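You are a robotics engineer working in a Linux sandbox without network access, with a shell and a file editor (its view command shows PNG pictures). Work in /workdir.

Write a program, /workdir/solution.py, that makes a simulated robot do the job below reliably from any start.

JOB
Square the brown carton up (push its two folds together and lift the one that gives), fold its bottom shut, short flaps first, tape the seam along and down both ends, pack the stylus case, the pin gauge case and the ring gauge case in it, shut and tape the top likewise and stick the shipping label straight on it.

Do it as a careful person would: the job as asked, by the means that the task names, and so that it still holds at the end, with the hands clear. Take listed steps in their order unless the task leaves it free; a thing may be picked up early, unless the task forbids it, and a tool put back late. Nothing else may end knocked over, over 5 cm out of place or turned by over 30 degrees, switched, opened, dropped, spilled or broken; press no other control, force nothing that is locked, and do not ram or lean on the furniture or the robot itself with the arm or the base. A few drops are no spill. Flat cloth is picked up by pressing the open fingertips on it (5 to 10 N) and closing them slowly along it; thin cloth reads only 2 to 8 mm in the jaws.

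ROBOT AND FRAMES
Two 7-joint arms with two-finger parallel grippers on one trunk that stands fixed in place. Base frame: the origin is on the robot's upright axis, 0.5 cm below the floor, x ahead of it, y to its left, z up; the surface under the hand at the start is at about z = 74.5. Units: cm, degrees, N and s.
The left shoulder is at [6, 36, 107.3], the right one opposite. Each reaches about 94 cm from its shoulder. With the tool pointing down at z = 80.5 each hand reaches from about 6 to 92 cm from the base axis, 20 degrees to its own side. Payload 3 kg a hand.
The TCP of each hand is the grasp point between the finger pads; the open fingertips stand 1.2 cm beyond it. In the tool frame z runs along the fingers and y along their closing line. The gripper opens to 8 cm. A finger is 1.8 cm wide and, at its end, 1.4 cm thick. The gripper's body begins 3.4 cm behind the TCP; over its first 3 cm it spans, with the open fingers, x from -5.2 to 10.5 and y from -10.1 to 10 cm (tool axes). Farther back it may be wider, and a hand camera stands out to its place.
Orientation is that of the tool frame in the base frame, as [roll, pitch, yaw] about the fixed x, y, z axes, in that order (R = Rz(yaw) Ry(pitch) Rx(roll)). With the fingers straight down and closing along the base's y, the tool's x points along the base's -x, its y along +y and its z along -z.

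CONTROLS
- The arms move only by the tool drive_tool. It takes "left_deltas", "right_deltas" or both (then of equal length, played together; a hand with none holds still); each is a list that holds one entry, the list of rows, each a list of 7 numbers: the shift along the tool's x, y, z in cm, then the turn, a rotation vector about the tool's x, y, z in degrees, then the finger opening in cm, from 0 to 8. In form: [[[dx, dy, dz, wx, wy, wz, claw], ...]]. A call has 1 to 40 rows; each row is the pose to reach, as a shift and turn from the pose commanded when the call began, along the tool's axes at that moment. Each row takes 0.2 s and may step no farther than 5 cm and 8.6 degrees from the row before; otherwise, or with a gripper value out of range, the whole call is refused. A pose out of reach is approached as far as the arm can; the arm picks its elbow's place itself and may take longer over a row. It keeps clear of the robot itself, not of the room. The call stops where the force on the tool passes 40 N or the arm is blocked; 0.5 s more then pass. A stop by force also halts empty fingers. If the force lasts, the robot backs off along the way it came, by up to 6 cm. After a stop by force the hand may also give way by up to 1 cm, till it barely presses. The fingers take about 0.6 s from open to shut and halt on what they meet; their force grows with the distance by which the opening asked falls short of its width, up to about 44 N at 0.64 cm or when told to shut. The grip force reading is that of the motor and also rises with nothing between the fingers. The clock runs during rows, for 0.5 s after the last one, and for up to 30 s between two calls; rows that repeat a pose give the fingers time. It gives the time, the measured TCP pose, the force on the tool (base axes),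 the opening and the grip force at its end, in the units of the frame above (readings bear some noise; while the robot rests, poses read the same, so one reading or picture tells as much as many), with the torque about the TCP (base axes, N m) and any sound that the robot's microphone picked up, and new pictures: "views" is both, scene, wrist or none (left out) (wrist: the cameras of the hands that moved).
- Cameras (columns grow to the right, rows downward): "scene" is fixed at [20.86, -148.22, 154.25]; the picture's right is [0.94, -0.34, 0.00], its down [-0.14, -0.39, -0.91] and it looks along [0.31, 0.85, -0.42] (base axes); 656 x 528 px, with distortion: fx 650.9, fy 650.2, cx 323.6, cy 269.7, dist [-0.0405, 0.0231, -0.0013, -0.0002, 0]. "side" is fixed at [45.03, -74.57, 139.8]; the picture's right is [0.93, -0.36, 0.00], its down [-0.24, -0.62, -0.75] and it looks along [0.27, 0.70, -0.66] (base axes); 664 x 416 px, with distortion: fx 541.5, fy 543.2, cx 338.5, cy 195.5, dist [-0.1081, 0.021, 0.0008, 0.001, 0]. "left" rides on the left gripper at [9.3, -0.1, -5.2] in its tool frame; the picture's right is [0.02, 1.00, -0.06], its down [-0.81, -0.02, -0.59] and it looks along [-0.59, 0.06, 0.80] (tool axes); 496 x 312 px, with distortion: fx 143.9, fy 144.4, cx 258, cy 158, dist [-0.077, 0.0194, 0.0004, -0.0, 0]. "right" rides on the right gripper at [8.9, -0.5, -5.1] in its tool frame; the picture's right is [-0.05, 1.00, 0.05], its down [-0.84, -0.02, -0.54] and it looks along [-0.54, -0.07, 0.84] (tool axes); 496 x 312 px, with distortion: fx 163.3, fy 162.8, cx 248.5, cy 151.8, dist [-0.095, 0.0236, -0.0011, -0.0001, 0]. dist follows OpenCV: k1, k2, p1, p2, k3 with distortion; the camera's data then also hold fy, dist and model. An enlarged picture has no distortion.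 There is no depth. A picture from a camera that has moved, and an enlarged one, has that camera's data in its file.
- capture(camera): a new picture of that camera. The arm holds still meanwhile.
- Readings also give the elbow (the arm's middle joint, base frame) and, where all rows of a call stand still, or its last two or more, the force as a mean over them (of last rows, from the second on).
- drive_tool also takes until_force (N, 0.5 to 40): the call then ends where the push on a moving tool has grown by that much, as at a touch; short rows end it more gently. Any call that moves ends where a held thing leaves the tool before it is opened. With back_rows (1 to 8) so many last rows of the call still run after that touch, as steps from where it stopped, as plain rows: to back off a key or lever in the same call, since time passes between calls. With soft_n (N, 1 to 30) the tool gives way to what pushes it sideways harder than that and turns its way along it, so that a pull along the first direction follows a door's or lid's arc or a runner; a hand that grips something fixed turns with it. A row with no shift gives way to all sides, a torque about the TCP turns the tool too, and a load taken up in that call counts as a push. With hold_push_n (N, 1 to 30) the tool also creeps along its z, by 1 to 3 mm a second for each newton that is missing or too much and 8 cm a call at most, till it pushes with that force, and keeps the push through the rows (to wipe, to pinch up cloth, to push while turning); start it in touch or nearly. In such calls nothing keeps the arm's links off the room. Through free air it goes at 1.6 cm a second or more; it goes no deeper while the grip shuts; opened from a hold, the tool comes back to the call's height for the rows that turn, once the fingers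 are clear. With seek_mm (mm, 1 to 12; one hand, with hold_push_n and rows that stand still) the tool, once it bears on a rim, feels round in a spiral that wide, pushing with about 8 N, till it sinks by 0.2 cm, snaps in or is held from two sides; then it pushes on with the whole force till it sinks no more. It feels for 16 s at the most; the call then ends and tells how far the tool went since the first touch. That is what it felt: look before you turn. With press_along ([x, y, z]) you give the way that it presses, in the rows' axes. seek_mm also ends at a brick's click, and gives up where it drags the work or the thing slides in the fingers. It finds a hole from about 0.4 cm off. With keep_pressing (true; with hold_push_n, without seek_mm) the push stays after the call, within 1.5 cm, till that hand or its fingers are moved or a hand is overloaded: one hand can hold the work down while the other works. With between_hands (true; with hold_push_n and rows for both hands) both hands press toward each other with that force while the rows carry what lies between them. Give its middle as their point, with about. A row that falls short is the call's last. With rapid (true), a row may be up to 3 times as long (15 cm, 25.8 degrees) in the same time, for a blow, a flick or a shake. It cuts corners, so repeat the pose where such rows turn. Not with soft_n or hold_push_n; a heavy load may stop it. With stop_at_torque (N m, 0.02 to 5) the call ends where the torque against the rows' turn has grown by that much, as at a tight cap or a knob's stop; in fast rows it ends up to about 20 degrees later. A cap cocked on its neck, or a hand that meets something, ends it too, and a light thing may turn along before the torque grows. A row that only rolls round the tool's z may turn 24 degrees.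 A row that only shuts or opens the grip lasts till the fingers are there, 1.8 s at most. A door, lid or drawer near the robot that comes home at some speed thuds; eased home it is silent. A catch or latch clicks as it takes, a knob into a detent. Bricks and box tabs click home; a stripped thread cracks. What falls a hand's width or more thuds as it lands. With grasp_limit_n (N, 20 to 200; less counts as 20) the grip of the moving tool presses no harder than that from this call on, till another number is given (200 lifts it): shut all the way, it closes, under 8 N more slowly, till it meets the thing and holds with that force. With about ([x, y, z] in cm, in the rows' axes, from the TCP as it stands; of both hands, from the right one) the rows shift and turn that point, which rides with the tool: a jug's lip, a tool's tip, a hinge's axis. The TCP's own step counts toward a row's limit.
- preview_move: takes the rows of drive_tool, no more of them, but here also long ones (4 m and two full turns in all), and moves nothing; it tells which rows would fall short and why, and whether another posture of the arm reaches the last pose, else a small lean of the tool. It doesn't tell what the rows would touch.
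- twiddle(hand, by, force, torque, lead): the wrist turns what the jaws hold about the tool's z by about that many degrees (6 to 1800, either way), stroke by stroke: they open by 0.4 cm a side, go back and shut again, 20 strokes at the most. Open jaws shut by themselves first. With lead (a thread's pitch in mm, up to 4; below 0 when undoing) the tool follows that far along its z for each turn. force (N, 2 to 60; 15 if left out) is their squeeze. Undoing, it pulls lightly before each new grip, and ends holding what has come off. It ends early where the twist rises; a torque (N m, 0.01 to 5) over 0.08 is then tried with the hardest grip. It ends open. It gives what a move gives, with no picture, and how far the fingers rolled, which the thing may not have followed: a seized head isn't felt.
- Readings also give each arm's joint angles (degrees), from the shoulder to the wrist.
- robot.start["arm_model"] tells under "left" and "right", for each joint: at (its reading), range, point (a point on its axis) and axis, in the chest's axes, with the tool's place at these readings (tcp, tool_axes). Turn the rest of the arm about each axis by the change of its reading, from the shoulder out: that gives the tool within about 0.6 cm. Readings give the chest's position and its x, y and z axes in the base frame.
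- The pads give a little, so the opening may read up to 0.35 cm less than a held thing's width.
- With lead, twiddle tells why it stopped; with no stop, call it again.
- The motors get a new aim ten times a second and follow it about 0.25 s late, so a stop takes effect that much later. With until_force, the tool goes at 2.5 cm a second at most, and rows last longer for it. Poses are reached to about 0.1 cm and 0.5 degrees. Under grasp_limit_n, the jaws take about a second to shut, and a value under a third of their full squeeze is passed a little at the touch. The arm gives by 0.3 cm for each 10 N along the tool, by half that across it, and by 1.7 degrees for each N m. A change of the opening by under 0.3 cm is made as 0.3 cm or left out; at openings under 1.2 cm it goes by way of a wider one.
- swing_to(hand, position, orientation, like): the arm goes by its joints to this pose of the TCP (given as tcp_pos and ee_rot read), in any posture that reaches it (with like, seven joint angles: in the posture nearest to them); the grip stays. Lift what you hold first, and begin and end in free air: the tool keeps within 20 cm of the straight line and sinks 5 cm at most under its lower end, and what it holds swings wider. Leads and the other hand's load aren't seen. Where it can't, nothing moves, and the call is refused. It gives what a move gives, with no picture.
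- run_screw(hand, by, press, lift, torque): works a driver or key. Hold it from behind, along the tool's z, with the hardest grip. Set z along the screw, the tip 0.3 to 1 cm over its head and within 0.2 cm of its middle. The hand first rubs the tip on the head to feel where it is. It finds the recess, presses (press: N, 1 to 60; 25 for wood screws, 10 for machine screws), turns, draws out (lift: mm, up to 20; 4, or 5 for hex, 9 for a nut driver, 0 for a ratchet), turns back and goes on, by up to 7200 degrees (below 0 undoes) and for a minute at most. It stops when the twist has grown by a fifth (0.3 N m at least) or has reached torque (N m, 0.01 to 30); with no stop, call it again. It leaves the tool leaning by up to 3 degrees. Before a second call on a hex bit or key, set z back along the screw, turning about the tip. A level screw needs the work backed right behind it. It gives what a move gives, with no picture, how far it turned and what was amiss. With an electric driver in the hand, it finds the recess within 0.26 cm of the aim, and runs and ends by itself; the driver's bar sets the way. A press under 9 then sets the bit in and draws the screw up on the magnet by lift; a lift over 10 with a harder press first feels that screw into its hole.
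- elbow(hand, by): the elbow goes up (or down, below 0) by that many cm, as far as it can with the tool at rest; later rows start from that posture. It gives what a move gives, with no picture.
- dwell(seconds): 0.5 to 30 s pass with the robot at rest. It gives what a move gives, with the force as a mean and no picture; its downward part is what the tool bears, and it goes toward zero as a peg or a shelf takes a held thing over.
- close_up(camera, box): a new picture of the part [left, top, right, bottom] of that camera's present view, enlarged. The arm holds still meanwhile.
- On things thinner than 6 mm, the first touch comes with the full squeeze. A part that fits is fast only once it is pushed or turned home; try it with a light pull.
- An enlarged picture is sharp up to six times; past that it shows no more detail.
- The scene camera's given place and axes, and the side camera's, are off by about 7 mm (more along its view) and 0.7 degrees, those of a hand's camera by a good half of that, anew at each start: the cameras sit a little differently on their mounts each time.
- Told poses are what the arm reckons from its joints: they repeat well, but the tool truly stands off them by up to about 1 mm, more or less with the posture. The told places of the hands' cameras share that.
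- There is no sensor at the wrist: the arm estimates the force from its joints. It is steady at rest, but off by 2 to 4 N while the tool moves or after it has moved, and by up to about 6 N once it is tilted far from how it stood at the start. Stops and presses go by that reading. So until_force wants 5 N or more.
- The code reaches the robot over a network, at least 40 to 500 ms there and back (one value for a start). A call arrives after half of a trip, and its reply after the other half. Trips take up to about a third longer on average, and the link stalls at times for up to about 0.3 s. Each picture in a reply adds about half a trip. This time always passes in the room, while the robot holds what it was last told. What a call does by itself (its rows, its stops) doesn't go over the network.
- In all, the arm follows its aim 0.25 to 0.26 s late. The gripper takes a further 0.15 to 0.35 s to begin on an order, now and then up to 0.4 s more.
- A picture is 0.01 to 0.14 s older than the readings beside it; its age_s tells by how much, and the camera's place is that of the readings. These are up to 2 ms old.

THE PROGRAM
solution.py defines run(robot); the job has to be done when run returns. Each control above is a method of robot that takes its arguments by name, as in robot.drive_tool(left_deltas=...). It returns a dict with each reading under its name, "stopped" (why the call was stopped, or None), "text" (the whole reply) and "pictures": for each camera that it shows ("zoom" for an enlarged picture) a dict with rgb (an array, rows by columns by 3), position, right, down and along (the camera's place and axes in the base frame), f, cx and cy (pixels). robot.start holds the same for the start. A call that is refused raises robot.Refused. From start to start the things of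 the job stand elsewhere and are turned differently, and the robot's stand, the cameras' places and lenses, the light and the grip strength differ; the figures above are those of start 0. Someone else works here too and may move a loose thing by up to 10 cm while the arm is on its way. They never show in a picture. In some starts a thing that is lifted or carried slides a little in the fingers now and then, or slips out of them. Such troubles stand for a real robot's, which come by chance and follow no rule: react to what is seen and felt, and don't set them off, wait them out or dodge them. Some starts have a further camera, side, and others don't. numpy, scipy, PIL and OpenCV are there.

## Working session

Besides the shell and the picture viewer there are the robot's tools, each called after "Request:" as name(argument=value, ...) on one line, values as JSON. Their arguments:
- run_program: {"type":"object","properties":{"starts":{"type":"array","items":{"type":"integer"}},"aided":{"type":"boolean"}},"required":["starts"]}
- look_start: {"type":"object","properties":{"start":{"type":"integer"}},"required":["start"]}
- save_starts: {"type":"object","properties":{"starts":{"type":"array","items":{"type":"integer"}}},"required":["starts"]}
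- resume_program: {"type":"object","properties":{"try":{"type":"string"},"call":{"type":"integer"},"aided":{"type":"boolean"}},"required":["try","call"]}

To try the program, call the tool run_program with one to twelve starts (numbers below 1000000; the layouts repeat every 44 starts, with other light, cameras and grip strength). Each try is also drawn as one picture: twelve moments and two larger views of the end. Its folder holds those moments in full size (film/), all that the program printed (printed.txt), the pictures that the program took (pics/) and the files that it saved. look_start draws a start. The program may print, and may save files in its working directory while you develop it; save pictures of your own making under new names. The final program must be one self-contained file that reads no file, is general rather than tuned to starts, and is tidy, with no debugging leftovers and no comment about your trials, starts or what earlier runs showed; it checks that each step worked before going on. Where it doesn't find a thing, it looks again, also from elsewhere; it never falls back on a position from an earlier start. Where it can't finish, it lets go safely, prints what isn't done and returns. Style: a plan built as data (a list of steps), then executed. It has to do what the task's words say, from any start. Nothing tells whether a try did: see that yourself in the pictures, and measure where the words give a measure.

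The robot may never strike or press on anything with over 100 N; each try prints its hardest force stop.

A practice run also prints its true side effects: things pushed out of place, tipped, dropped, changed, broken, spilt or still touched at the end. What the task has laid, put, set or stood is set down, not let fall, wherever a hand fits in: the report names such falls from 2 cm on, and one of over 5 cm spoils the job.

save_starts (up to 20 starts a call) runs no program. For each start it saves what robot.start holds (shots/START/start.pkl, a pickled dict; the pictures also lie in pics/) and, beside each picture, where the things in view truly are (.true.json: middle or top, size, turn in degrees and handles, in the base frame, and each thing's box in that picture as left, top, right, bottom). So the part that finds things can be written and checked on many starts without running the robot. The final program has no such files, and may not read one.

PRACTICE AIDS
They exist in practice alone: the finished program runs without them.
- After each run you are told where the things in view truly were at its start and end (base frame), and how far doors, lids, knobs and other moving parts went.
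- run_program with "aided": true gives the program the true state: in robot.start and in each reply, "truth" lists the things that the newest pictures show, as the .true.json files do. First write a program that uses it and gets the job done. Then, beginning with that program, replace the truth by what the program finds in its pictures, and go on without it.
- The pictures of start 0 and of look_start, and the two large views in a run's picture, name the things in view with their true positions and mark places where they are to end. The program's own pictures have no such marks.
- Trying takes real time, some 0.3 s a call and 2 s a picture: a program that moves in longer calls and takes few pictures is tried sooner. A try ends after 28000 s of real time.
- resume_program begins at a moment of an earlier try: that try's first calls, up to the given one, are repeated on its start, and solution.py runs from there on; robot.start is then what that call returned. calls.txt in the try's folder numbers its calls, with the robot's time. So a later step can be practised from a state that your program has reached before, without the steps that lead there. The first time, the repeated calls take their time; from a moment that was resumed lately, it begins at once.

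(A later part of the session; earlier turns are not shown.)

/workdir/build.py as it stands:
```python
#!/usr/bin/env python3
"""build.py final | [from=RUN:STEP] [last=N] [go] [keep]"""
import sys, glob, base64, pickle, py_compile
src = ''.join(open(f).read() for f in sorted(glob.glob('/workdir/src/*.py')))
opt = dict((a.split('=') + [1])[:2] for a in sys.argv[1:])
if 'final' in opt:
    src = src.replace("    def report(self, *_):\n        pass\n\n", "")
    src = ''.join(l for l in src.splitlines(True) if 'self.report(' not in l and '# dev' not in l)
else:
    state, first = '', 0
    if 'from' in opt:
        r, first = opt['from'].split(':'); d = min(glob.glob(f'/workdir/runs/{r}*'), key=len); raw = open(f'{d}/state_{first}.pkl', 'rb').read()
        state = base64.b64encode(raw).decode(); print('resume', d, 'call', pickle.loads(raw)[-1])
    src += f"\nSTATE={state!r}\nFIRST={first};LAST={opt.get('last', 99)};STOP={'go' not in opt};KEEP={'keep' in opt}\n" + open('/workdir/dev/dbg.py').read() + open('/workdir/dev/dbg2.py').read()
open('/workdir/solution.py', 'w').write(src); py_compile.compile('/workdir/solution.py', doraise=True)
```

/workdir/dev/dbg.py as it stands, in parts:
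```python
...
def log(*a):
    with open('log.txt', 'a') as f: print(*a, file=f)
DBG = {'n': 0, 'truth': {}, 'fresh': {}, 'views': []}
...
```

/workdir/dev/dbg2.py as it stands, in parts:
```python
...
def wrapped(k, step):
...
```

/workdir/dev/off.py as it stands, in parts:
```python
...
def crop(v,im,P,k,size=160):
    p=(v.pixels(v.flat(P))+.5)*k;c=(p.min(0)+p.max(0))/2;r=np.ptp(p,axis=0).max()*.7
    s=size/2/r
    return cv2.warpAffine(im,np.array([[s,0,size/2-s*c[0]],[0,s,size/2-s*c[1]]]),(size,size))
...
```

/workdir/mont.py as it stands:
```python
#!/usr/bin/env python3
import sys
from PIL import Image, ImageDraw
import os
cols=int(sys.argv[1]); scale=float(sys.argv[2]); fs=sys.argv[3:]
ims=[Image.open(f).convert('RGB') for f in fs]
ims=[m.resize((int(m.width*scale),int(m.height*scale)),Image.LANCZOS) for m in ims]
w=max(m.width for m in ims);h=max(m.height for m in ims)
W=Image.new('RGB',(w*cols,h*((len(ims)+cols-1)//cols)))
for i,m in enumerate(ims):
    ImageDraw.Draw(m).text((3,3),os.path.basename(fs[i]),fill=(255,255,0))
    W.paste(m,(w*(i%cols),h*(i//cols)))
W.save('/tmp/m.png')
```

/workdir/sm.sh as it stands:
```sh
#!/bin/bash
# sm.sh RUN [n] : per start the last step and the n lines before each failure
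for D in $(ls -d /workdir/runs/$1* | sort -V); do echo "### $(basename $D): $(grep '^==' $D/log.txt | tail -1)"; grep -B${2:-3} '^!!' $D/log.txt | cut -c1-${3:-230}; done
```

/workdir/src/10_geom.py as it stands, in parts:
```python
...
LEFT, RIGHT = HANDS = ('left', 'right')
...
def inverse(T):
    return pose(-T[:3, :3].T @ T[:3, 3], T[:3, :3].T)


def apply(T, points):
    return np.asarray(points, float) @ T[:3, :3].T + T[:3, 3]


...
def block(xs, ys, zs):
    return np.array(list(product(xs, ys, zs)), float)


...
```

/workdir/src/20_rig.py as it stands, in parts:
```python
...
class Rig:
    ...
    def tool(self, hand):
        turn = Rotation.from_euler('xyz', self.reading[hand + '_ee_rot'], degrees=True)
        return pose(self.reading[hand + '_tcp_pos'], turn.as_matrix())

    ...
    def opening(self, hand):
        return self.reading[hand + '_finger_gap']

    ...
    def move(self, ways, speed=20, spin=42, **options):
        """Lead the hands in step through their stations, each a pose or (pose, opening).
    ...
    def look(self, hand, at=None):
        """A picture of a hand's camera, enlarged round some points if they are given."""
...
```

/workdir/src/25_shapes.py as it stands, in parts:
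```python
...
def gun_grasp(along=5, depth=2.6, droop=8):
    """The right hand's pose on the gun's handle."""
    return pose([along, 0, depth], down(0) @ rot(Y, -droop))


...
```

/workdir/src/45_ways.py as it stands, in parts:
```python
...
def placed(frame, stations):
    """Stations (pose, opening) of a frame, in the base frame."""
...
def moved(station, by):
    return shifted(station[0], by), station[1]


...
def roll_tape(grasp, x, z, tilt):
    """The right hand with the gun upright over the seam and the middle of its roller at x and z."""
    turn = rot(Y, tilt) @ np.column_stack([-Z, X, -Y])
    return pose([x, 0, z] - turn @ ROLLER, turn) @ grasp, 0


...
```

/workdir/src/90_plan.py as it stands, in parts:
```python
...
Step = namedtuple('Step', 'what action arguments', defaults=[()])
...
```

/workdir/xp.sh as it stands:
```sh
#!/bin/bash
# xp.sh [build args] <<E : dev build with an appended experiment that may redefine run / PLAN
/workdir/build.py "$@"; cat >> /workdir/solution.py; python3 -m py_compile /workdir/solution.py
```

Request:
run_program(starts=[1,2,7,23,21,12], aided=true)

```text
start 1: the program ran to its end; ended at 931 s after 328 calls; force stops 0; side effects: none; picture: runs/098_start1/film.png
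truly, at the start (base frame, cm): stylus case middle [55.9, 24.4, 75.4], turned 127.0 degrees; brown carton inside top [61.3, 3.8, 80.9], turned -160.0 degrees; pin gauge case middle [79.9, 12.8, 75.6], turned 36.0 degrees; ring gauge case middle [67.4, 29.4, 75.7], turned -129.0 degrees; shipping label middle [76.0, 38.6, 81.5], turned -48.0 degrees; brown carton left top flap middle [68.2, -5.7, 74.8], turned to 0.0 degrees (shut 90.0, open 0.0); brown carton front top flap middle [65.3, -7.2, 74.2], turned to 0.0 degrees (shut 90.0, open 0.0); brown carton back top flap middle [53.1, -11.7, 75.0], turned to 0.0 degrees (shut 90.0, open 0.0); label feeder middle [77.9, 40.3, 77.8], turned -48.0 degrees; brown carton left wall middle [65.6, 1.3, 74.8], turned to 2.0 degrees (shut 90.0, open 0.0); brown carton right top flap middle [50.0, -12.4, 74.4], turned to -0.0 degrees (shut 90.0, open 0.0); brown carton back wall middle [50.4, -4.3, 75.0], turned to 178.0 degrees (shut 90.0, open 0.0); red tape gun middle [75.2, -26.1, 76.9], turned 39.0 degrees; brown carton right wall middle [47.4, -5.4, 74.4], turned to 2.0 degrees (shut 90.0, open 0.0); yellow lead plug middle [48.3, 62.8, 74.7], turned 134.0 degrees; brown carton left bottom flap middle [63.0, 8.3, 74.8], turned to 0.0 degrees (shut 90.0, open 0.0)
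truly, at the end (base frame, cm): brown carton middle [55.3, -9.1, 78.7], turned -165.0 degrees; stylus case middle [59.6, -0.5, 76.1], turned -66.0 degrees; brown carton inside top [53.6, -2.7, 74.8], turned -165.0 degrees; pin gauge case middle [48.6, -4.9, 76.3], turned 103.0 degrees; ring gauge case middle [55.7, -4.7, 76.3], turned -74.0 degrees; shipping label middle [76.0, 38.6, 81.5], turned -48.0 degrees; brown carton right top flap middle [47.2, -4.3, 82.8], turned to 90.0 degrees (shut 90.0, open 0.0); brown carton back top flap middle [52.7, 0.6, 83.2], turned to 90.3 degrees (shut 90.0, open 0.0); brown carton front top flap middle [54.4, -5.9, 83.2], turned to 90.3 degrees (shut 90.0, open 0.0); brown carton back wall middle [51.8, 3.8, 78.7], turned to 90.1 degrees (shut 90.0, open 0.0); brown carton right wall middle [44.0, -5.2, 78.7], turned to 89.9 degrees (shut 90.0, open 0.0)
truly, parts that move: brown carton left top flap turns from 90 (shut) to 0 (open) degrees: 0 at the start, -136.8 to 109.2 on the way, 90 at the end; brown carton front top flap turns from 90 (shut) to 0 (open) degrees: 0 at the start, -133.3 to 90.4 on the way, 90.3 at the end; brown carton back top flap turns from 90 (shut) to 0 (open) degrees: 0 at the start, -136.8 to 90.3 on the way, 90.3 at the end; brown carton left wall turns from 90 (shut) to 0 (open) degrees: 2 at the start, 2 to 134.1 on the way, 89.9 at the end; brown carton right top flap turns from 90 (shut) to 0 (open) degrees: -0 at the start, -135 to 107.9 on the way, 90 at the end; brown carton back wall turns from 90 (shut) to 0 (open) degrees: 178 at the start, 45.9 to 178 on the way, 90.1 at the end; brown carton right wall turns from 90 (shut) to 0 (open) degrees: 2 at the start, 2 to 134.1 on the way,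 89.9 at the end; brown carton left bottom flap turns from 90 (shut) to 0 (open) degrees: 0 at the start, 0 to 102.5 on the way, 89.6 at the end

start 2: the program ran to its end; ended at 94 s after 52 calls; force stops 1, the hardest at 40 N; side effects: parcel right is still touched; parcel back is still touched; parcel left is still touched; picture: runs/098_start2/film.png
truly, at the start (base frame, cm): brown carton middle [64.6, -13.0, 75.0], turned -87.0 degrees; stylus case middle [64.8, 15.0, 76.2], turned -15.0 degrees; brown carton inside top [60.2, -13.2, 82.4], turned -87.0 degrees; pin gauge case middle [62.2, 3.1, 76.4], turned -134.0 degrees; ring gauge case middle [76.2, 5.6, 76.5], turned -95.0 degrees; shipping label middle [86.7, 12.5, 82.4], turned -100.0 degrees; brown carton back bottom flap middle [56.6, -27.9, 75.9], turned to 0.0 degrees (shut 90.0, open 0.0); brown carton right bottom flap middle [57.2, -30.5, 75.3], turned to -0.0 degrees (shut 90.0, open 0.0); brown carton back wall middle [65.3, -27.4, 75.9], turned to 178.0 degrees (shut 90.0, open 0.0); brown carton right wall middle [65.5, -30.1, 75.3], turned to 2.0 degrees (shut 90.0, open 0.0); brown carton front bottom flap middle [55.9, -13.5, 75.0], turned to 0.0 degrees (shut 90.0, open 0.0); brown carton left bottom flap middle [56.1, -10.8, 75.7], turned to 0.0 degrees (shut 90.0, open 0.0); brown carton back top flap middle [74.0, -27.0, 75.9], turned to 0.0 degrees (shut 90.0, open 0.0); brown carton right top flap middle [73.8, -29.6, 75.3], turned to -0.0 degrees (shut 90.0, open 0.0); brown carton left wall middle [64.5, -10.4, 75.7], turned to 2.0 degrees (shut 90.0, open 0.0); brown carton front top flap middle [73.3, -12.6, 75.0], turned to 0.0 degrees (shut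 90.0, open 0.0)
truly, at the end (base frame, cm): brown carton middle [51.2, -19.2, 75.0], turned -66.0 degrees; stylus case middle [64.8, 15.0, 76.2], turned -15.0 degrees; brown carton inside top [47.1, -21.0, 82.4], turned -66.0 degrees; pin gauge case middle [62.2, 3.1, 76.4], turned -134.0 degrees; ring gauge case middle [76.2, 5.6, 76.5], turned -95.0 degrees; shipping label middle [86.7, 12.5, 82.4], turned -100.0 degrees; brown carton left wall middle [47.7, -11.6, 82.3], turned to 76.6 degrees (shut 90.0, open 0.0); brown carton back wall middle [52.5, -22.2, 89.4], turned to 103.4 degrees (shut 90.0, open 0.0); brown carton right wall middle [56.0, -29.9, 82.2], turned to 76.6 degrees (shut 90.0, open 0.0); brown carton left bottom flap middle [40.1, -15.0, 82.3], turned to 0.0 degrees (shut 90.0, open 0.0); brown carton left top flap middle [55.3, -8.2, 82.3], turned to 0.0 degrees (shut 90.0, open 0.0); brown carton back top flap middle [60.5, -18.7, 89.4], turned to 0.1 degrees (shut 90.0, open 0.0); brown carton back bottom flap middle [44.6, -25.8, 89.4], turned to 0.1 degrees (shut 90.0, open 0.0); brown carton right top flap middle [63.5, -26.4, 82.2], turned to 0.0 degrees (shut 90.0, open 0.0); brown carton right bottom flap middle [48.4, -33.3, 82.2], turned to 0.0 degrees (shut 90.0, open 0.0); brown carton front bottom flap middle [43.2, -22.8, 75.0], turned to 0.1 degrees (shut 90.0, open 0.0)
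truly, parts that move: brown carton back bottom flap turns from 90 (shut) to 0 (open) degrees: 0 at the start, 0 to 0.1 on the way, 0.1 at the end; brown carton right bottom flap turns from 90 (shut) to 0 (open) degrees: -0 at the start, -0 to -0 on the way, 0 at the end; brown carton back wall turns from 90 (shut) to 0 (open) degrees: 178 at the start, 97.9 to 178 on the way, 103.4 at the end; brown carton right wall turns from 90 (shut) to 0 (open) degrees: 2 at the start, 2 to 82.1 on the way, 76.6 at the end; brown carton front bottom flap turns from 90 (shut) to 0 (open) degrees: 0 at the start, 0 to 0.1 on the way, 0.1 at the end; brown carton left bottom flap turns from 90 (shut) to 0 (open) degrees: 0 at the start, 0 to 0 on the way, 0 at the end; brown carton back top flap turns from 90 (shut) to 0 (open) degrees: 0 at the start, 0 to 0.1 on the way, 0.1 at the end; brown carton right top flap turns from 90 (shut) to 0 (open) degrees: -0 at the start, -0 to -0 on the way, 0 at the end

start 7: the program ran to its end; ended at 281 s after 127 calls; force stops 0; side effects: none; picture: runs/098_start7/film.png
truly, at the start (base frame, cm): brown carton middle [70.2, -19.6, 74.0], turned -48.0 degrees; stylus case middle [63.0, -5.4, 75.1], turned -153.0 degrees; brown carton inside top [67.2, -22.2, 81.8], turned -48.0 degrees; pin gauge case middle [75.6, 0.6, 75.3], turned -36.0 degrees; ring gauge case middle [54.8, 11.6, 75.4], turned -3.0 degrees; shipping label middle [79.0, 15.7, 81.3], turned -68.0 degrees; brown carton left bottom flap middle [62.9, -23.6, 74.6], turned to 0.0 degrees (shut 90.0, open 0.0); brown carton front bottom flap middle [63.8, -25.2, 74.0], turned to 0.0 degrees (shut 90.0, open 0.0); brown carton back bottom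 flap middle [73.9, -36.6, 74.9], turned to 0.0 degrees (shut 90.0, open 0.0); brown carton right bottom flap middle [75.4, -37.7, 74.2], turned to -0.0 degrees (shut 90.0, open 0.0); label feeder middle [81.5, 16.7, 77.5], turned -68.0 degrees; brown carton left wall middle [69.0, -18.2, 74.6], turned to 2.0 degrees (shut 90.0, open 0.0); brown carton back wall middle [80.3, -31.0, 74.9], turned to 178.0 degrees (shut 90.0, open 0.0); brown carton left top flap middle [75.0, -12.9, 74.6], turned to 0.0 degrees (shut 90.0, open 0.0); yellow lead plug middle [68.5, 37.5, 74.5], turned 163.0 degrees; brown carton front top flap middle [76.5, -13.9, 74.0], turned to 0.0 degrees (shut 90.0, open 0.0)
truly, at the end (base frame, cm): brown carton middle [54.3, -2.2, 86.1], turned -163.0 degrees; stylus case middle [44.3, 37.9, 75.1], turned 177.0 degrees; brown carton inside top [56.6, -9.7, 90.1], turned -163.0 degrees; pin gauge case middle [75.6, 0.6, 75.3], turned -36.0 degrees; ring gauge case middle [54.8, 11.6, 75.4], turned -3.0 degrees; shipping label middle [79.0, 15.7, 81.3], turned -68.0 degrees; red tape gun middle [85.8, -52.4, 76.7], turned 62.0 degrees; brown carton front bottom flap middle [55.1, -5.0, 93.3], turned to 48.5 degrees (shut 90.0, open 0.0); brown carton right bottom flap middle [51.1, -11.4, 90.5], turned to 87.1 degrees (shut 90.0, open 0.0); brown carton left bottom flap middle [62.0, -8.0, 90.5], turned to 87.2 degrees (shut 90.0, open 0.0); brown carton right wall middle [47.4, -12.6, 86.1], turned to 89.5 degrees (shut 90.0, open 0.0); brown carton back bottom flap middle [58.0, -14.5, 93.4], turned to 47.0 degrees (shut 90.0, open 0.0); brown carton front top flap middle [54.3, -2.3, 77.6], turned to 1.7 degrees (shut 90.0, open 0.0)
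truly, parts that move: brown carton left bottom flap turns from 90 (shut) to 0 (open) degrees: 0 at the start, 0 to 105.9 on the way, 87.2 at the end; brown carton front bottom flap turns from 90 (shut) to 0 (open) degrees: 0 at the start, -1.2 to 86.8 on the way, 48.5 at the end; brown carton back bottom flap turns from 90 (shut) to 0 (open) degrees: 0 at the start, -0.1 to 89.4 on the way, 47 at the end; brown carton right bottom flap turns from 90 (shut) to 0 (open) degrees: -0 at the start, -3.5 to 109.3 on the way, 87.1 at the end; brown carton left wall turns from 90 (shut) to 0 (open) degrees: 2 at the start, 2 to 134.5 on the way, 89.5 at the end; brown carton back wall turns from 90 (shut) to 0 (open) degrees: 178 at the start, 45.5 to 178 on the way, 90.5 at the end; brown carton left top flap turns from 90 (shut) to 0 (open) degrees: 0 at the start, 0 to 0 on the way, 0 at the end; brown carton front top flap turns from 90 (shut) to 0 (open) degrees: 0 at the start, 0 to 1.9 on the way, 1.7 at the end

start 23: the program ran to its end; ended at 339 s after 151 calls; force stops 0; side effects: none; picture: runs/098_start23/film.png
truly, at the start (base frame, cm): stylus case middle [70.0, -4.7, 75.6], turned -153.0 degrees; brown carton inside top [59.4, -21.0, 81.3], turned -130.0 degrees; pin gauge case middle [55.8, 17.5, 75.8], turned 160.0 degrees; ring gauge case middle [59.0, 4.0, 75.9], turned -70.0 degrees; shipping label middle [82.3, 19.3, 81.8], turned -59.0 degrees; brown carton back bottom flap middle [47.8, -28.6, 75.3], turned to 0.0 degrees (shut 90.0, open 0.0); brown carton right bottom flap middle [45.8, -31.7, 74.7], turned to -0.0 degrees (shut 90.0, open 0.0); brown carton back wall middle [54.2, -33.9, 75.3], turned to 178.0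 degrees (shut 90.0, open 0.0); brown carton right wall middle [51.8, -36.7, 74.7], turned to 2.0 degrees (shut 90.0, open 0.0); brown carton front bottom flap middle [56.3, -18.4, 74.5], turned to 0.0 degrees (shut 90.0, open 0.0); brown carton right top flap middle [57.9, -41.8, 74.7], turned to -0.0 degrees (shut 90.0, open 0.0); brown carton back top flap middle [60.5, -39.2, 75.3], turned to 0.0 degrees (shut 90.0, open 0.0); brown carton left bottom flap middle [59.0, -15.8, 75.1], turned to 0.0 degrees (shut 90.0, open 0.0); brown carton left wall middle [65.0, -20.9, 75.1], turned to 2.0 degrees (shut 90.0, open 0.0); brown carton front top flap middle [69.0, -29.0, 74.5], turned to 0.0 degrees (shut 90.0, open 0.0); brown carton left top flap middle [71.1, -25.9, 75.1], turned to 0.0 degrees (shut 90.0, open 0.0)
truly, at the end (base frame, cm): brown carton middle [58.5, -16.3, 85.9], turned 17.0 degrees; stylus case middle [47.9, 34.1, 75.6], turned 177.0 degrees; brown carton inside top [56.5, -9.8, 90.2], turned 17.0 degrees; pin gauge case middle [55.8, 17.5, 75.8], turned 160.0 degrees; ring gauge case middle [37.9, 22.1, 75.9], turned -100.0 degrees; shipping label middle [82.3, 19.3, 81.8], turned -59.0 degrees; red tape gun middle [94.7, -47.5, 77.2], turned 43.0 degrees; brown carton back bottom flap middle [55.3, -5.7, 93.0], turned to 49.8 degrees (shut 90.0, open 0.0); brown carton back wall middle [54.5, -3.2, 85.9], turned to 90.7 degrees (shut 90.0, open 0.0); brown carton left bottom flap middle [49.8, -11.9, 90.6], turned to 86.2 degrees (shut 90.0, open 0.0); brown carton left wall middle [46.5, -12.9, 85.9], turned to 89.3 degrees (shut 90.0, open 0.0); brown carton right bottom flap middle [63.3, -7.6, 90.6], turned to 87.0 degrees (shut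 90.0, open 0.0); brown carton front bottom flap middle [57.8, -14.2, 93.3], turned to 41.3 degrees (shut 90.0, open 0.0)
truly, parts that move: brown carton back bottom flap turns from 90 (shut) to 0 (open) degrees: 0 at the start, -1.5 to 88.6 on the way, 49.8 at the end; brown carton right bottom flap turns from 90 (shut) to 0 (open) degrees: -0 at the start, -4.6 to 108.1 on the way, 87 at the end; brown carton back wall turns from 90 (shut) to 0 (open) degrees: 178 at the start, 45 to 178 on the way, 90.7 at the end; brown carton right wall turns from 90 (shut) to 0 (open) degrees: 2 at the start, 2 to 135 on the way, 89.3 at the end; brown carton front bottom flap turns from 90 (shut) to 0 (open) degrees: 0 at the start, -0.6 to 82.4 on the way, 41.3 at the end; brown carton right top flap turns from 90 (shut) to 0 (open) degrees: -0 at the start, -0 to -0 on the way, -0 at the end; brown carton back top flap turns from 90 (shut) to 0 (open) degrees: 0 at the start, 0 to 3.7 on the way, 1.8 at the end; brown carton left bottom flap turns from 90 (shut) to 0 (open) degrees: 0 at the start, 0 to 107.9 on the way, 86.2 at the end

start 21: the program ran to its end; ended at 324 s after 138 calls; force stops 0; side effects: parcel back bottom is still touched; parcel front bottom is still touched; parcel gun is still touched; picture: runs/098_start21/film.png
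truly, at the start (base frame, cm): stylus case middle [70.7, -18.8, 75.3], turned 128.0 degrees; brown carton inside top [57.8, -27.3, 81.5], turned -167.0 degrees; pin gauge case middle [67.2, 9.2, 75.5], turned -116.0 degrees; ring gauge case middle [74.0, -12.9, 75.5], turned -46.0 degrees; shipping label middle [76.2, 5.0, 81.5], turned -102.0 degrees; brown carton back wall middle [44.9, -34.7, 75.1], turned to 178.0 degrees (shut 90.0, open 0.0); brown carton right wall middle [42.2, -35.4, 74.5], turned to 2.0 degrees (shut 90.0, open 0.0); brown carton back top flap middle [46.8, -43.1, 75.1], turned to 0.0 degrees (shut 90.0, open 0.0); brown carton back bottom flap middle [42.9, -26.4, 75.1], turned to 0.0 degrees (shut 90.0, open 0.0); brown carton right top flap middle [44.1, -43.3, 74.5], turned to -0.0 degrees (shut 90.0, open 0.0); brown carton right bottom flap middle [40.4, -27.4, 74.5], turned to -0.0 degrees (shut 90.0, open 0.0); label feeder middle [78.7, 4.5, 77.8], turned -102.0 degrees; brown carton front top flap middle [60.8, -39.8, 74.2], turned to 0.0 degrees (shut 90.0, open 0.0); brown carton left wall middle [61.4, -30.8, 74.8], turned to 2.0 degrees (shut 90.0, open 0.0); brown carton front bottom flap middle [56.8, -23.1, 74.2], turned to 0.0 degrees (shut 90.0, open 0.0); brown carton left top flap middle [63.3, -38.8, 74.8], turned to 0.0 degrees (shut 90.0, open 0.0)
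truly, at the end (base frame, cm): brown carton middle [47.9, -0.5, 86.2], turned -156.0 degrees; stylus case middle [70.7, -18.8, 75.3], turned 128.0 degrees; brown carton inside top [50.8, -7.2, 90.5], turned -156.0 degrees; pin gauge case middle [67.2, 9.2, 75.5], turned -116.0 degrees; ring gauge case middle [74.0, -12.9, 75.5], turned -46.0 degrees; shipping label middle [76.2, 5.0, 81.5], turned -102.0 degrees; brown carton right bottom flap middle [45.0, -9.8, 90.7], turned to 89.6 degrees (shut 90.0, open 0.0); brown carton right wall middle [41.6, -11.3, 86.2], turned to 89.7 degrees (shut 90.0, open 0.0); red tape gun middle [61.4, -2.8, 107.3], turned 31.0 degrees; brown carton back bottom flap middle [52.3, -10.7, 91.1], turned to 89.0 degrees (shut 90.0, open 0.0); brown carton front bottom flap middle [49.3, -3.9, 91.1], turned to 89.3 degrees (shut 90.0, open 0.0); brown carton back wall middle [53.7, -14.0, 86.2], turned to 90.3 degrees (shut 90.0, open 0.0); brown carton left bottom flap middle [56.6, -4.7, 90.7], turned to 89.6 degrees (shut 90.0, open 0.0); brown carton right top flap middle [41.6, -11.3, 78.0], turned to -0.0 degrees (shut 90.0, open 0.0); brown carton back top flap middle [53.7, -14.0, 77.6], turned to 0.5 degrees (shut 90.0, open 0.0); brown carton front top flap middle [47.9, -0.6, 77.6], turned to 1.5 degrees (shut 90.0, open 0.0)
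truly, parts that move: brown carton back wall turns from 90 (shut) to 0 (open) degrees: 178 at the start, 45 to 178 on the way, 90.3 at the end; brown carton right wall turns from 90 (shut) to 0 (open) degrees: 2 at the start, 2 to 135 on the way, 89.7 at the end; brown carton back top flap turns from 90 (shut) to 0 (open) degrees: 0 at the start, -0.4 to 2.3 on the way, 0.5 at the end; brown carton back bottom flap turns from 90 (shut) to 0 (open) degrees: 0 at the start, -0.1 to 89 on the way, 89 at the end; brown carton right top flap turns from 90 (shut) to 0 (open) degrees: -0 at the start, -0 to -0 on the way, -0 at the end; brown carton right bottom flap turns from 90 (shut) to 0 (open) degrees: -0 at the start, -3.8 to 107 on the way, 89.6 at the end; brown carton front top flap turns from 90 (shut) to 0 (open) degrees: 0 at the start, 0 to 1.8 on the way, 1.5 at the end; brown carton left wall turns from 90 (shut) to 0 (open) degrees: 2 at the start, 2 to 135 on the way, 89.5 at the end

start 12: the program ran to its end; ended at 429 s after 167 calls; force stops 0; side effects: parcel back bottom is still touched; parcel front bottom is still touched; parcel gun is still touched; picture: runs/098_start12/film.png
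truly, at the start (base frame, cm): stylus case middle [65.9, -2.5, 74.4], turned 18.0 degrees; brown carton inside top [62.0, -23.7, 80.4], turned 166.0 degrees; pin gauge case middle [69.3, 20.4, 74.6], turned 74.0 degrees; ring gauge case middle [47.6, -0.4, 74.7], turned -20.0 degrees; shipping label middle [83.6, 8.4, 80.5], turned -95.0 degrees; brown carton back top flap middle [45.3, -33.0, 74.1], turned to 0.0 degrees (shut 90.0, open 0.0); brown carton right top flap middle [42.2, -31.8, 73.4], turned to -0.0 degrees (shut 90.0, open 0.0); brown carton back wall middle [47.3, -24.7, 74.1], turned to 178.0 degrees (shut 90.0, open 0.0); brown carton right wall middle [44.1, -23.9, 73.4], turned to 2.0 degrees (shut 90.0, open 0.0); brown carton front top flap middle [59.0, -36.3, 73.2], turned to 0.0 degrees (shut 90.0, open 0.0); brown carton left top flap middle [62.3, -36.7, 73.8], turned to 0.0 degrees (shut 90.0, open 0.0); red tape gun middle [57.3, -54.5, 75.9], turned 30.0 degrees; brown carton back bottom flap middle [49.3, -16.4, 74.1], turned to 0.0 degrees (shut 90.0, open 0.0); brown carton left wall middle [64.2, -28.7, 73.8], turned to 2.0 degrees (shut 90.0, open 0.0); brown carton right bottom flap middle [46.0, -16.0, 73.4], turned to -0.0 degrees (shut 90.0, open 0.0); label feeder middle [86.2, 8.1, 76.8], turned -95.0 degrees
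truly, at the end (base frame, cm): brown carton middle [50.2, -3.1, 85.1], turned -156.0 degrees; stylus case middle [52.2, 41.7, 74.4], turned 109.0 degrees; brown carton inside top [53.2, -9.6, 89.4], turned -156.0 degrees; pin gauge case middle [69.3, 20.4, 74.6], turned 74.0 degrees; ring gauge case middle [52.2, 26.0, 74.7], turned 70.0 degrees; shipping label middle [83.6, 8.4, 80.5], turned -95.0 degrees; brown carton right bottom flap middle [46.8, -12.5, 89.7], turned to 89.6 degrees (shut 90.0, open 0.0); brown carton right wall middle [43.6, -14.0, 85.1], turned to 89.7 degrees (shut 90.0, open 0.0); red tape gun middle [64.1, -4.6, 106.0], turned 22.0 degrees; brown carton back bottom flap middle [54.6, -12.9, 90.0], turned to 89.5 degrees (shut 90.0, open 0.0); brown carton front bottom flap middle [51.7, -6.3, 90.1], turned to 89.5 degrees (shut 90.0, open 0.0); brown carton back wall middle [56.1, -16.2, 85.1], turned to 90.3 degrees (shut 90.0, open 0.0); brown carton right top flap middle [43.6, -14.0, 76.9], turned to -0.0 degrees (shut 90.0, open 0.0); brown carton left bottom flap middle [59.5, -6.7, 89.7], turned to 89.6 degrees (shut 90.0, open 0.0); brown carton back top flap middle [56.1, -16.1, 76.5], turned to 0.9 degrees (shut 90.0, open 0.0); brown carton front top flap middle [50.2, -3.1, 76.5], turned to 0.7 degrees (shut 90.0, open 0.0)
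truly, parts that move: brown carton back top flap turns from 90 (shut) to 0 (open) degrees: 0 at the start, -0.2 to 1.7 on the way, 0.9 at the end; brown carton right top flap turns from 90 (shut) to 0 (open) degrees: -0 at the start, -0 to -0 on the way, -0 at the end; brown carton back wall turns from 90 (shut) to 0 (open) degrees: 178 at the start, 45 to 178 on the way, 90.3 at the end; brown carton right wall turns from 90 (shut) to 0 (open) degrees: 2 at the start, 2 to 135 on the way, 89.7 at the end; brown carton front top flap turns from 90 (shut) to 0 (open) degrees: 0 at the start, 0 to 2 on the way, 0.7 at the end; brown carton left top flap turns from 90 (shut) to 0 (open) degrees: 0 at the start, 0 to 0 on the way, 0 at the end; brown carton back bottom flap turns from 90 (shut) to 0 (open) degrees: 0 at the start, 0 to 89.5 on the way, 89.5 at the end; brown carton left wall turns from 90 (shut) to 0 (open) degrees: 2 at the start, 2 to 135 on the way, 89.5 at the end
```

```bash
cd /workdir; ./sm.sh 098 4
```

```text
### 098_start1: == end (call 328)
### 098_start2: == 2 square the carton up (call 28)
#47 t=89.4 l:[46.5 -9.4 77.6] e=0.21 F=[-1 2 -0] g=4.0 r:[ 56 -30 90.9] e=0.05 F=[ 1 -0 0] g=4.0 lw=82 rw=82 @47.6,-22,83.4,-66 
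#48 t=90.5 r:[ 56 -30 90.8] e=0.31 F=[ 1 -2 8] g=4.0 lw=82 rw=82 
#49 t=91.5 r:[ 56 -30 90.8] e=0.60 F=[ 2 -4 15] g=4.0 lw=82 rw=82 
#50 t=92.8 l:[46.4 -9.1 77.7] e=1.30 F=[-2 3 0] g=4.0 r:[ 55.8 -29.6 90.8] e=3.04 F=[0 1 0] g=4.0 lw=77 rw=77 @47.1,-21,82.4,-66 stopped in row 3 (right hand): the force on the tool passed its limit at 40 N (the readings are from 
!! Failed('stopped in row 3 (right hand): the force on the tool passed its limit at 40 N (the readings are from after the stop); the commanded pose is now the measured one') ['square_up:1499', 'both:1471', 'move:206', 'drive:1782'
### 098_start7: == 6 tape the bottom (call 122)
== 6 tape the bottom (call 122)
#123 t=275.8 r:[ 84.4 -57.5 93.8] e=3.03 F=[-1 -1 0] g=8.0 bb=47 fb=48 ft=2 lb=87 rb=87 right hand out of reach, approached as far as the arm can: row 16 (row 16: the arm is stretched; short by 3.1 cm and 0.0 degrees)
#124 t=278.9 swing right [-53.  46.  55.  74. -31.  74. -55.]
#125 t=280.9 r:[ 84.7 -57.4 93.4] e=2.59 F=[ 0 -2 0] g=8.0 bb=47 fb=48 ft=2 lb=87 rb=87 right hand out of reach, approached as far as the arm can: row 5 (row 5: the arm is stretched; short by 2.5 cm and 0.0 degrees)
!! OutOfReach('a pose is out of reach') ['tape_seam:1598', 'raise_gun:1576', 'take:1277', 'reach:1148']
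### 098_start12: == 6 tape the bottom (call 148)
#162 t=415.1 l:[ 45.5 -13.4 91.9] e=0.27 F=[-1 -0 8] g=4.2 el=[ 8 11 128] bb=85 fb=85 
#163 t=416.2 l:[ 45.5 -13.4 91.6] e=0.31 F=[ 2 -1 7] g=4.2 el=[ 8 11 128] bb=87 fb=88 
#164 t=420.3 r:[ 70.6 -1.5 103.6] e=0.15 F=[-0 -2 -2] g=2.2 bb=89 fb=89 
#165 t=427.7 r:[ 62.2 -5.4 110.2] e=0.18 F=[ 1 -1 -1] g=2.2  
!! Failed('the tape has not caught') ['tape_seam:1609']
### 098_start21: == 6 tape the bottom (call 119)
#133 t=310.9 l:[ 43.6 -10.8 92.9] e=0.30 F=[ 0 -5 11] g=3.5 el=[ 2 9 125] bb=85 fb=86 
#134 t=312.0 l:[ 43.6 -10.8 92.6] e=0.40 F=[-1 -4 11] g=3.5 el=[ 2 9 125] bb=88 fb=88 
#135 t=315.9 r:[ 67.8 0.4 104.6] e=0.15 F=[-1 -0 -2] g=2.2 bb=88 fb=89 ft=2 
#136 t=323.3 r:[ 59.4 -3.3 111.2] e=0.14 F=[-1 1 -3] g=2.2  
!! Failed('the tape has not caught') ['tape_seam:1609']
### 098_start23: == 6 tape the bottom (call 146)
== 6 tape the bottom (call 146)
#147 t=334.3 r:[ 86.2 -50.5 96.6] e=7.60 F=[ 1 0 -2] g=8.0 bb=50 fb=41 lb=86 rb=87 right hand out of reach, approached as far as the arm can: row 15 (row 15: the arm is stretched; short by 1.0 cm and 0.0 degrees)
#148 t=336.4 swing right [-38.  38.  38.  76. -17.  68. -51.]
#149 t=338.3 r:[ 86.1 -50.6 96.7] e=7.70 F=[-0 0 1] g=8.0 bb=50 fb=41 lb=86 rb=87 right hand out of reach, approached as far as the arm can: row 4 (row 4: the arm is stretched; short by 1.1 cm and 0.0 degrees)
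!! OutOfReach('a pose is out of reach') ['tape_seam:1598', 'raise_gun:1576', 'take:1277', 'reach:1148']
```

```bash
cd /workdir && grep -A22 '^== 6' runs/098_start1/log.txt | cut -c1-200 | tail -17; grep 'grasp\|tape gun' runs/098_start{1,12,21}/log.txt | cut -c1-200; ./mont.py 3 0.7 $(ls runs/098_start12/pics/*zoom.png | tail -2) $(ls runs/098_start21/pics/*zoom.png | tail -2) $(ls runs/098_start2/pics/*zoom.png | tail -1) runs/098_start12/fit*grasp.jpg
```

```text
#131 t=326.8 r:[ 72.7 -30.1 76.8] e=0.21 F=[ 4 -1 1] g=2.2 bb=38 fb=48 lb=87 rb=86 
#132 t=328.4 r:[ 72.5 -30.3 82.7] e=0.17 F=[ 2 -0 -3] g=2.2 bb=38 fb=48 lb=87 rb=86 
#133 t=330.5 r:[ 64.4 -30.2 90.7] e=0.26 F=[ 0 0 -3] g=2.2 bb=38 fb=48 lb=87 rb=86 
#134 t=337.1 r:[ 61.9 -11 118.2] e=0.19 F=[-1 1 -1] g=2.2 bb=38 fb=48 lb=87 rb=86 
#135 t=340.7 l:[ 46.7 -1.7 120.1] e=0.08 F=[-0 3 1] g=8.0 el=[ -6 15 129] bb=38 fb=48 lb=87 rb=86 
   grasp 0.58 4.85 2.99 16.77 
#138 t=345.3 l:[48 -1.9 98.4] e=0.14 F=[-0 1 1] g=8.0 el=[ 1 9 124] bb=38 fb=48 ft=2 lb=87 rb=86 
#139 t=354.4 l:[48.1 -2.3 91.9] e=0.48 F=[-0 1 10] g=3.6 el=[ 2 7 121] bb=78 fb=80 
#140 t=355.6 l:[48.2 -2.3 91.5] e=0.45 F=[-0 2 10] g=3.6 el=[ 2 7 121] bb=83 fb=84 
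#141 t=359.4 r:[ 74.2 3.5 103.4] e=0.11 F=[ 0 2 -2] g=2.2 bb=83 fb=85 
#142 t=366.8 r:[ 65.1 1.5 110.2] e=0.11 F=[-1 -1 3] g=2.2 bb=88 fb=87 rw=88 heard: rip
#143 t=372.8 l:[55 4.7 92.2] e=0.11 F=[-0 2 1] g=7.0 el=[ 10 11 128] bb=88 fb=87 lw=88 rw=88 
#144 t=374.2 l:[54.9 4.7 91.4] e=0.13 F=[1 2 2] g=7.0 el=[ 11 11 127] bb=88 fb=87 lw=88 rw=88 
#145 t=383.0 r:[ 35.1 -4.9 104.5] e=0.21 F=[-2 0 2] g=2.2 bb=89 lw=88 rw=88 @55.8,-0.4,89,-170 heard: rip, snap
#146 t=389.5 r:[29.7 -6 96.1] e=0.26 F=[ 1 -1 -1] g=2.2 q=[ 58 -14 -31 171 115 66 -50] bb=89 lw=88 rw=88 @56.5,-0.4,89,-168 
#147 t=393.3 r:[ 37.1 -4.5 102.4] e=0.13 F=[-0 -1 -2] g=2.2 bb=89 lw=88 rw=88 @56.9,-0.3,89,-167 
#148 t=396.5 r:[ 33.5 -5.3 111.6] e=0.16 F=[-1 -0 0] g=2.2 bb=89 lw=88 rw=88 
runs/098_start1/log.txt:   tape gun 0.60 68.83 -33.10 43.84 74.09 0.96 
runs/098_start1/log.txt:   tape gun 0.81 69.16 -33.10 398.81 74.09 1.00 | true [75.2, -26.1, 76.9] 39.0 
runs/098_start1/log.txt:   tape gun 0.76 69.03 -33.24 398.93 74.09 1.02 | true [75.2, -26.1, 76.9] 39.0 
runs/098_start1/log.txt:   grasp 0.58 4.85 2.99 16.77 
runs/098_start1/log.txt:== 7 put the tape gun back (call 150)
runs/098_start1/log.txt:   tape gun 0.79 69.90 -32.40 38.67 74.09 1.02 | true [76.1, -25.3, 76.9] 39.0 
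runs/098_start1/log.txt:   tape gun 0.78 69.91 -32.37 38.77 74.09 1.02 | true [76.1, -25.3, 76.9] 39.0 
runs/098_start1/log.txt:   grasp 0.61 5.19 2.83 16.40 
runs/098_start1/log.txt:== 17 put the tape gun back (call 321)
runs/098_start12/log.txt:   tape gun 0.56 50.16 -60.63 32.41 73.09 0.99 
runs/098_start12/log.txt:   tape gun 0.79 50.15 -60.92 30.37 73.09 1.01 | true [57.3, -54.5, 75.9] 30.0 
runs/098_start12/log.txt:   tape gun 0.77 50.18 -60.91 30.55 73.09 1.01 | true [57.3, -54.5, 75.9] 30.0 
runs/098_start12/log.txt:   grasp 0.54 4.87 2.76 7.92 
runs/098_start21/log.txt:   tape gun 0.60 52.92 -72.21 22.74 74.00 1.00 
runs/098_start21/log.txt:   tape gun 0.76 53.24 -72.67 377.59 74.00 1.00 | true [61.3, -68.2, 76.9] 17.0 
runs/098_start21/log.txt:   tape gun 0.76 53.14 -72.73 377.63 74.00 1.01 | true [61.3, -68.2, 76.9] 17.0 
runs/098_start21/log.txt:   grasp 0.59 4.99 2.48 7.71 
```

View /tmp/m.png

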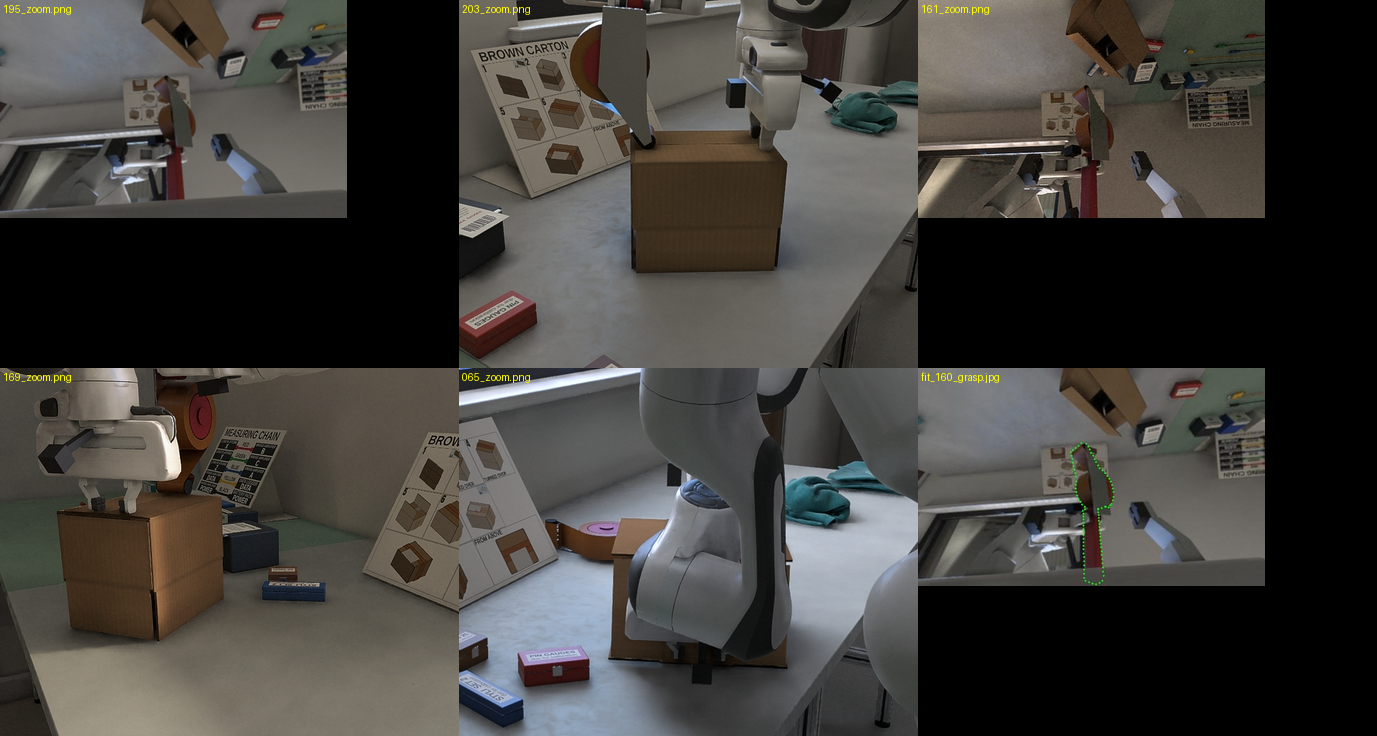

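```bash
cd /workdir; python3 - <<'E'
from PIL import Image
a=Image.open('/workdir/runs/098_start12/pics/203_zoom.png').crop((200,120,360,320)).resize((480,600),Image.LANCZOS)
b=Image.open('/workdir/runs/098_start21/pics/169_zoom.png').crop((190,100,350,300)).resize((480,600),Image.LANCZOS)
m=Image.new('RGB',(960,600)); m.paste(a,(0,0)); m.paste(b,(480,0)); m.point(lambda v:min(255,int(255*(v/255)**.7))).save('/tmp/m.png')
E
```

```text
(no output)
```

View /tmp/m.png

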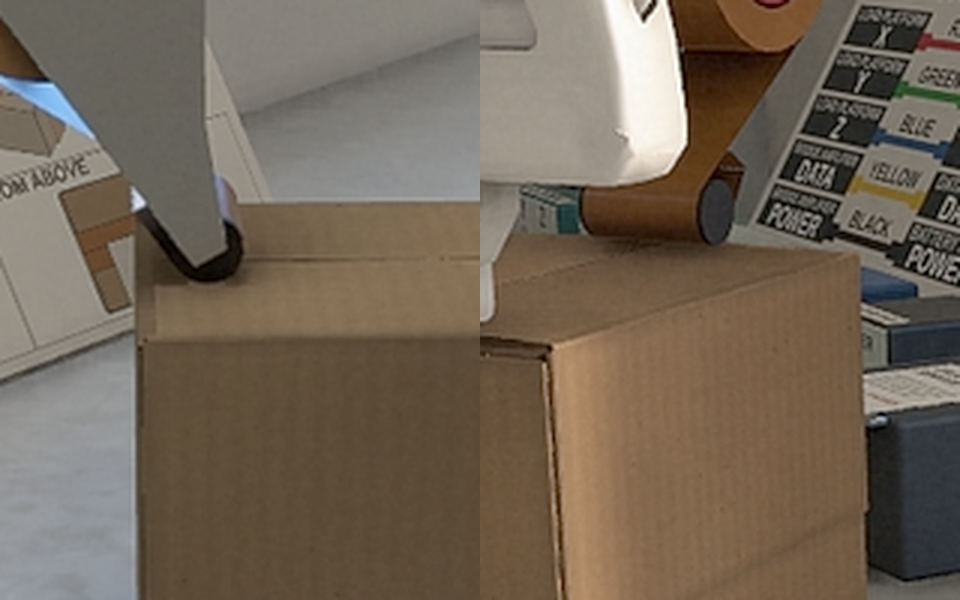

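```bash
cd /workdir && ./xp.sh from=098_start21:6 <<'E'
def x(self):
    rig, size, rim = self.rig, self.size, self.rim
    frame, grasp = self.frame(15), gun_grasp(4.99, 2.48, 7.71)
    rig.claw[RIGHT] = 0
    log(size, self.carton)
    def go(x, z, tilt, y=0, speed=2.5):
        rig.move({RIGHT: placed(frame, moved(roll_tape(grasp, x, z, tilt), y * Y))}, speed)
        t = DBG['fresh'].get('red tape gun')
        log('   gun', t and apply(inverse(frame), t['centre']), 'model', apply(inverse(frame) @ rig.tool(RIGHT) @ inverse(grasp), [9.08, 1.84, 2.9]), rig.opening(RIGHT))
    end, top = size.length / 2 + .4, rim + .2
    go(end + 3, top - 5, 2)
    log(DBG['fresh'].get('red tape gun'))
    P = apply(frame, [end, 0, top - 4])
    for d in (1.3, .8, .3, -.2):
        go(end + d, top - 5, 2)
        if d in (1.3, .3): rig.look(RIGHT); rig.look(RIGHT, P + block((-4,4),(-4,4),(-4,4)))
    go(end - .2, top - 2, 2)
    go(end - .2, top, 2)
    rig.look(RIGHT); rig.look(RIGHT, P + block((-4,4),(-4,4),(-4,4)))
PLAN=[wrapped(6, Step('x', x))]
E
```

```text
resume /workdir/runs/098_start21 call 119
```

Request:
resume_program(try="098_start21", call=135, aided=true)

```text
start 21: the program ran to its end; ended at 327 s after 13 calls; force stops 0; side effects: parcel back bottom is still touched; parcel front bottom is still touched; parcel gun is still touched; picture: runs/099_start21/film.png
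truly, at the start (base frame, cm): stylus case middle [70.7, -18.8, 75.3], turned 128.0 degrees; brown carton inside top [57.8, -27.3, 81.5], turned -167.0 degrees; pin gauge case middle [67.2, 9.2, 75.5], turned -116.0 degrees; ring gauge case middle [74.0, -12.9, 75.5], turned -46.0 degrees; shipping label middle [76.2, 5.0, 81.5], turned -102.0 degrees; brown carton back wall middle [44.9, -34.7, 75.1], turned to 178.0 degrees (shut 90.0, open 0.0); brown carton right wall middle [42.2, -35.4, 74.5], turned to 2.0 degrees (shut 90.0, open 0.0); brown carton back top flap middle [46.8, -43.1, 75.1], turned to 0.0 degrees (shut 90.0, open 0.0); brown carton back bottom flap middle [42.9, -26.4, 75.1], turned to 0.0 degrees (shut 90.0, open 0.0); brown carton right top flap middle [44.1, -43.3, 74.5], turned to -0.0 degrees (shut 90.0, open 0.0); brown carton right bottom flap middle [40.4, -27.4, 74.5], turned to -0.0 degrees (shut 90.0, open 0.0); label feeder middle [78.7, 4.5, 77.8], turned -102.0 degrees; brown carton front top flap middle [60.8, -39.8, 74.2], turned to 0.0 degrees (shut 90.0, open 0.0); brown carton left wall middle [61.4, -30.8, 74.8], turned to 2.0 degrees (shut 90.0, open 0.0); brown carton front bottom flap middle [56.8, -23.1, 74.2], turned to 0.0 degrees (shut 90.0, open 0.0); brown carton left top flap middle [63.3, -38.8, 74.8], turned to 0.0 degrees (shut 90.0, open 0.0)
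truly, at the end (base frame, cm): brown carton middle [47.8, -0.5, 86.2], turned -156.0 degrees; stylus case middle [70.7, -18.8, 75.3], turned 128.0 degrees; brown carton inside top [50.8, -7.2, 90.5], turned -156.0 degrees; pin gauge case middle [67.2, 9.2, 75.5], turned -116.0 degrees; ring gauge case middle [74.0, -12.9, 75.5], turned -46.0 degrees; shipping label middle [76.2, 5.0, 81.5], turned -102.0 degrees; brown carton right bottom flap middle [45.0, -9.9, 90.7], turned to 89.6 degrees (shut 90.0, open 0.0); brown carton right wall middle [41.6, -11.3, 86.2], turned to 89.6 degrees (shut 90.0, open 0.0); red tape gun middle [65.7, -0.8, 105.6], turned 173.0 degrees; brown carton back bottom flap middle [52.3, -10.6, 91.1], turned to 89.0 degrees (shut 90.0, open 0.0); brown carton front bottom flap middle [49.3, -3.9, 91.1], turned to 89.2 degrees (shut 90.0, open 0.0); brown carton back wall middle [53.7, -14.0, 86.2], turned to 90.4 degrees (shut 90.0, open 0.0); brown carton left bottom flap middle [56.6, -4.7, 90.7], turned to 89.6 degrees (shut 90.0, open 0.0); brown carton right top flap middle [41.6, -11.3, 78.0], turned to -0.0 degrees (shut 90.0, open 0.0); brown carton back top flap middle [53.7, -13.9, 77.6], turned to 0.6 degrees (shut 90.0, open 0.0); brown carton front top flap middle [47.9, -0.6, 77.6], turned to 1.4 degrees (shut 90.0, open 0.0)
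truly, parts that move: brown carton back wall turns from 90 (shut) to 0 (open) degrees: 178 at the start, 45 to 178 on the way, 90.4 at the end; brown carton right wall turns from 90 (shut) to 0 (open) degrees: 2 at the start, 2 to 135 on the way, 89.6 at the end; brown carton back top flap turns from 90 (shut) to 0 (open) degrees: 0 at the start, -0.4 to 2.3 on the way, 0.6 at the end; brown carton back bottom flap turns from 90 (shut) to 0 (open) degrees: 0 at the start, -0.1 to 89 on the way, 89 at the end; brown carton right top flap turns from 90 (shut) to 0 (open) degrees: -0 at the start, -0 to -0 on the way, -0 at the end; brown carton right bottom flap turns from 90 (shut) to 0 (open) degrees: -0 at the start, -3.8 to 107 on the way, 89.6 at the end; brown carton front top flap turns from 90 (shut) to 0 (open) degrees: 0 at the start, 0 to 1.8 on the way, 1.4 at the end; brown carton left wall turns from 90 (shut) to 0 (open) degrees: 2 at the start, 2 to 135 on the way, 89.7 at the end
```

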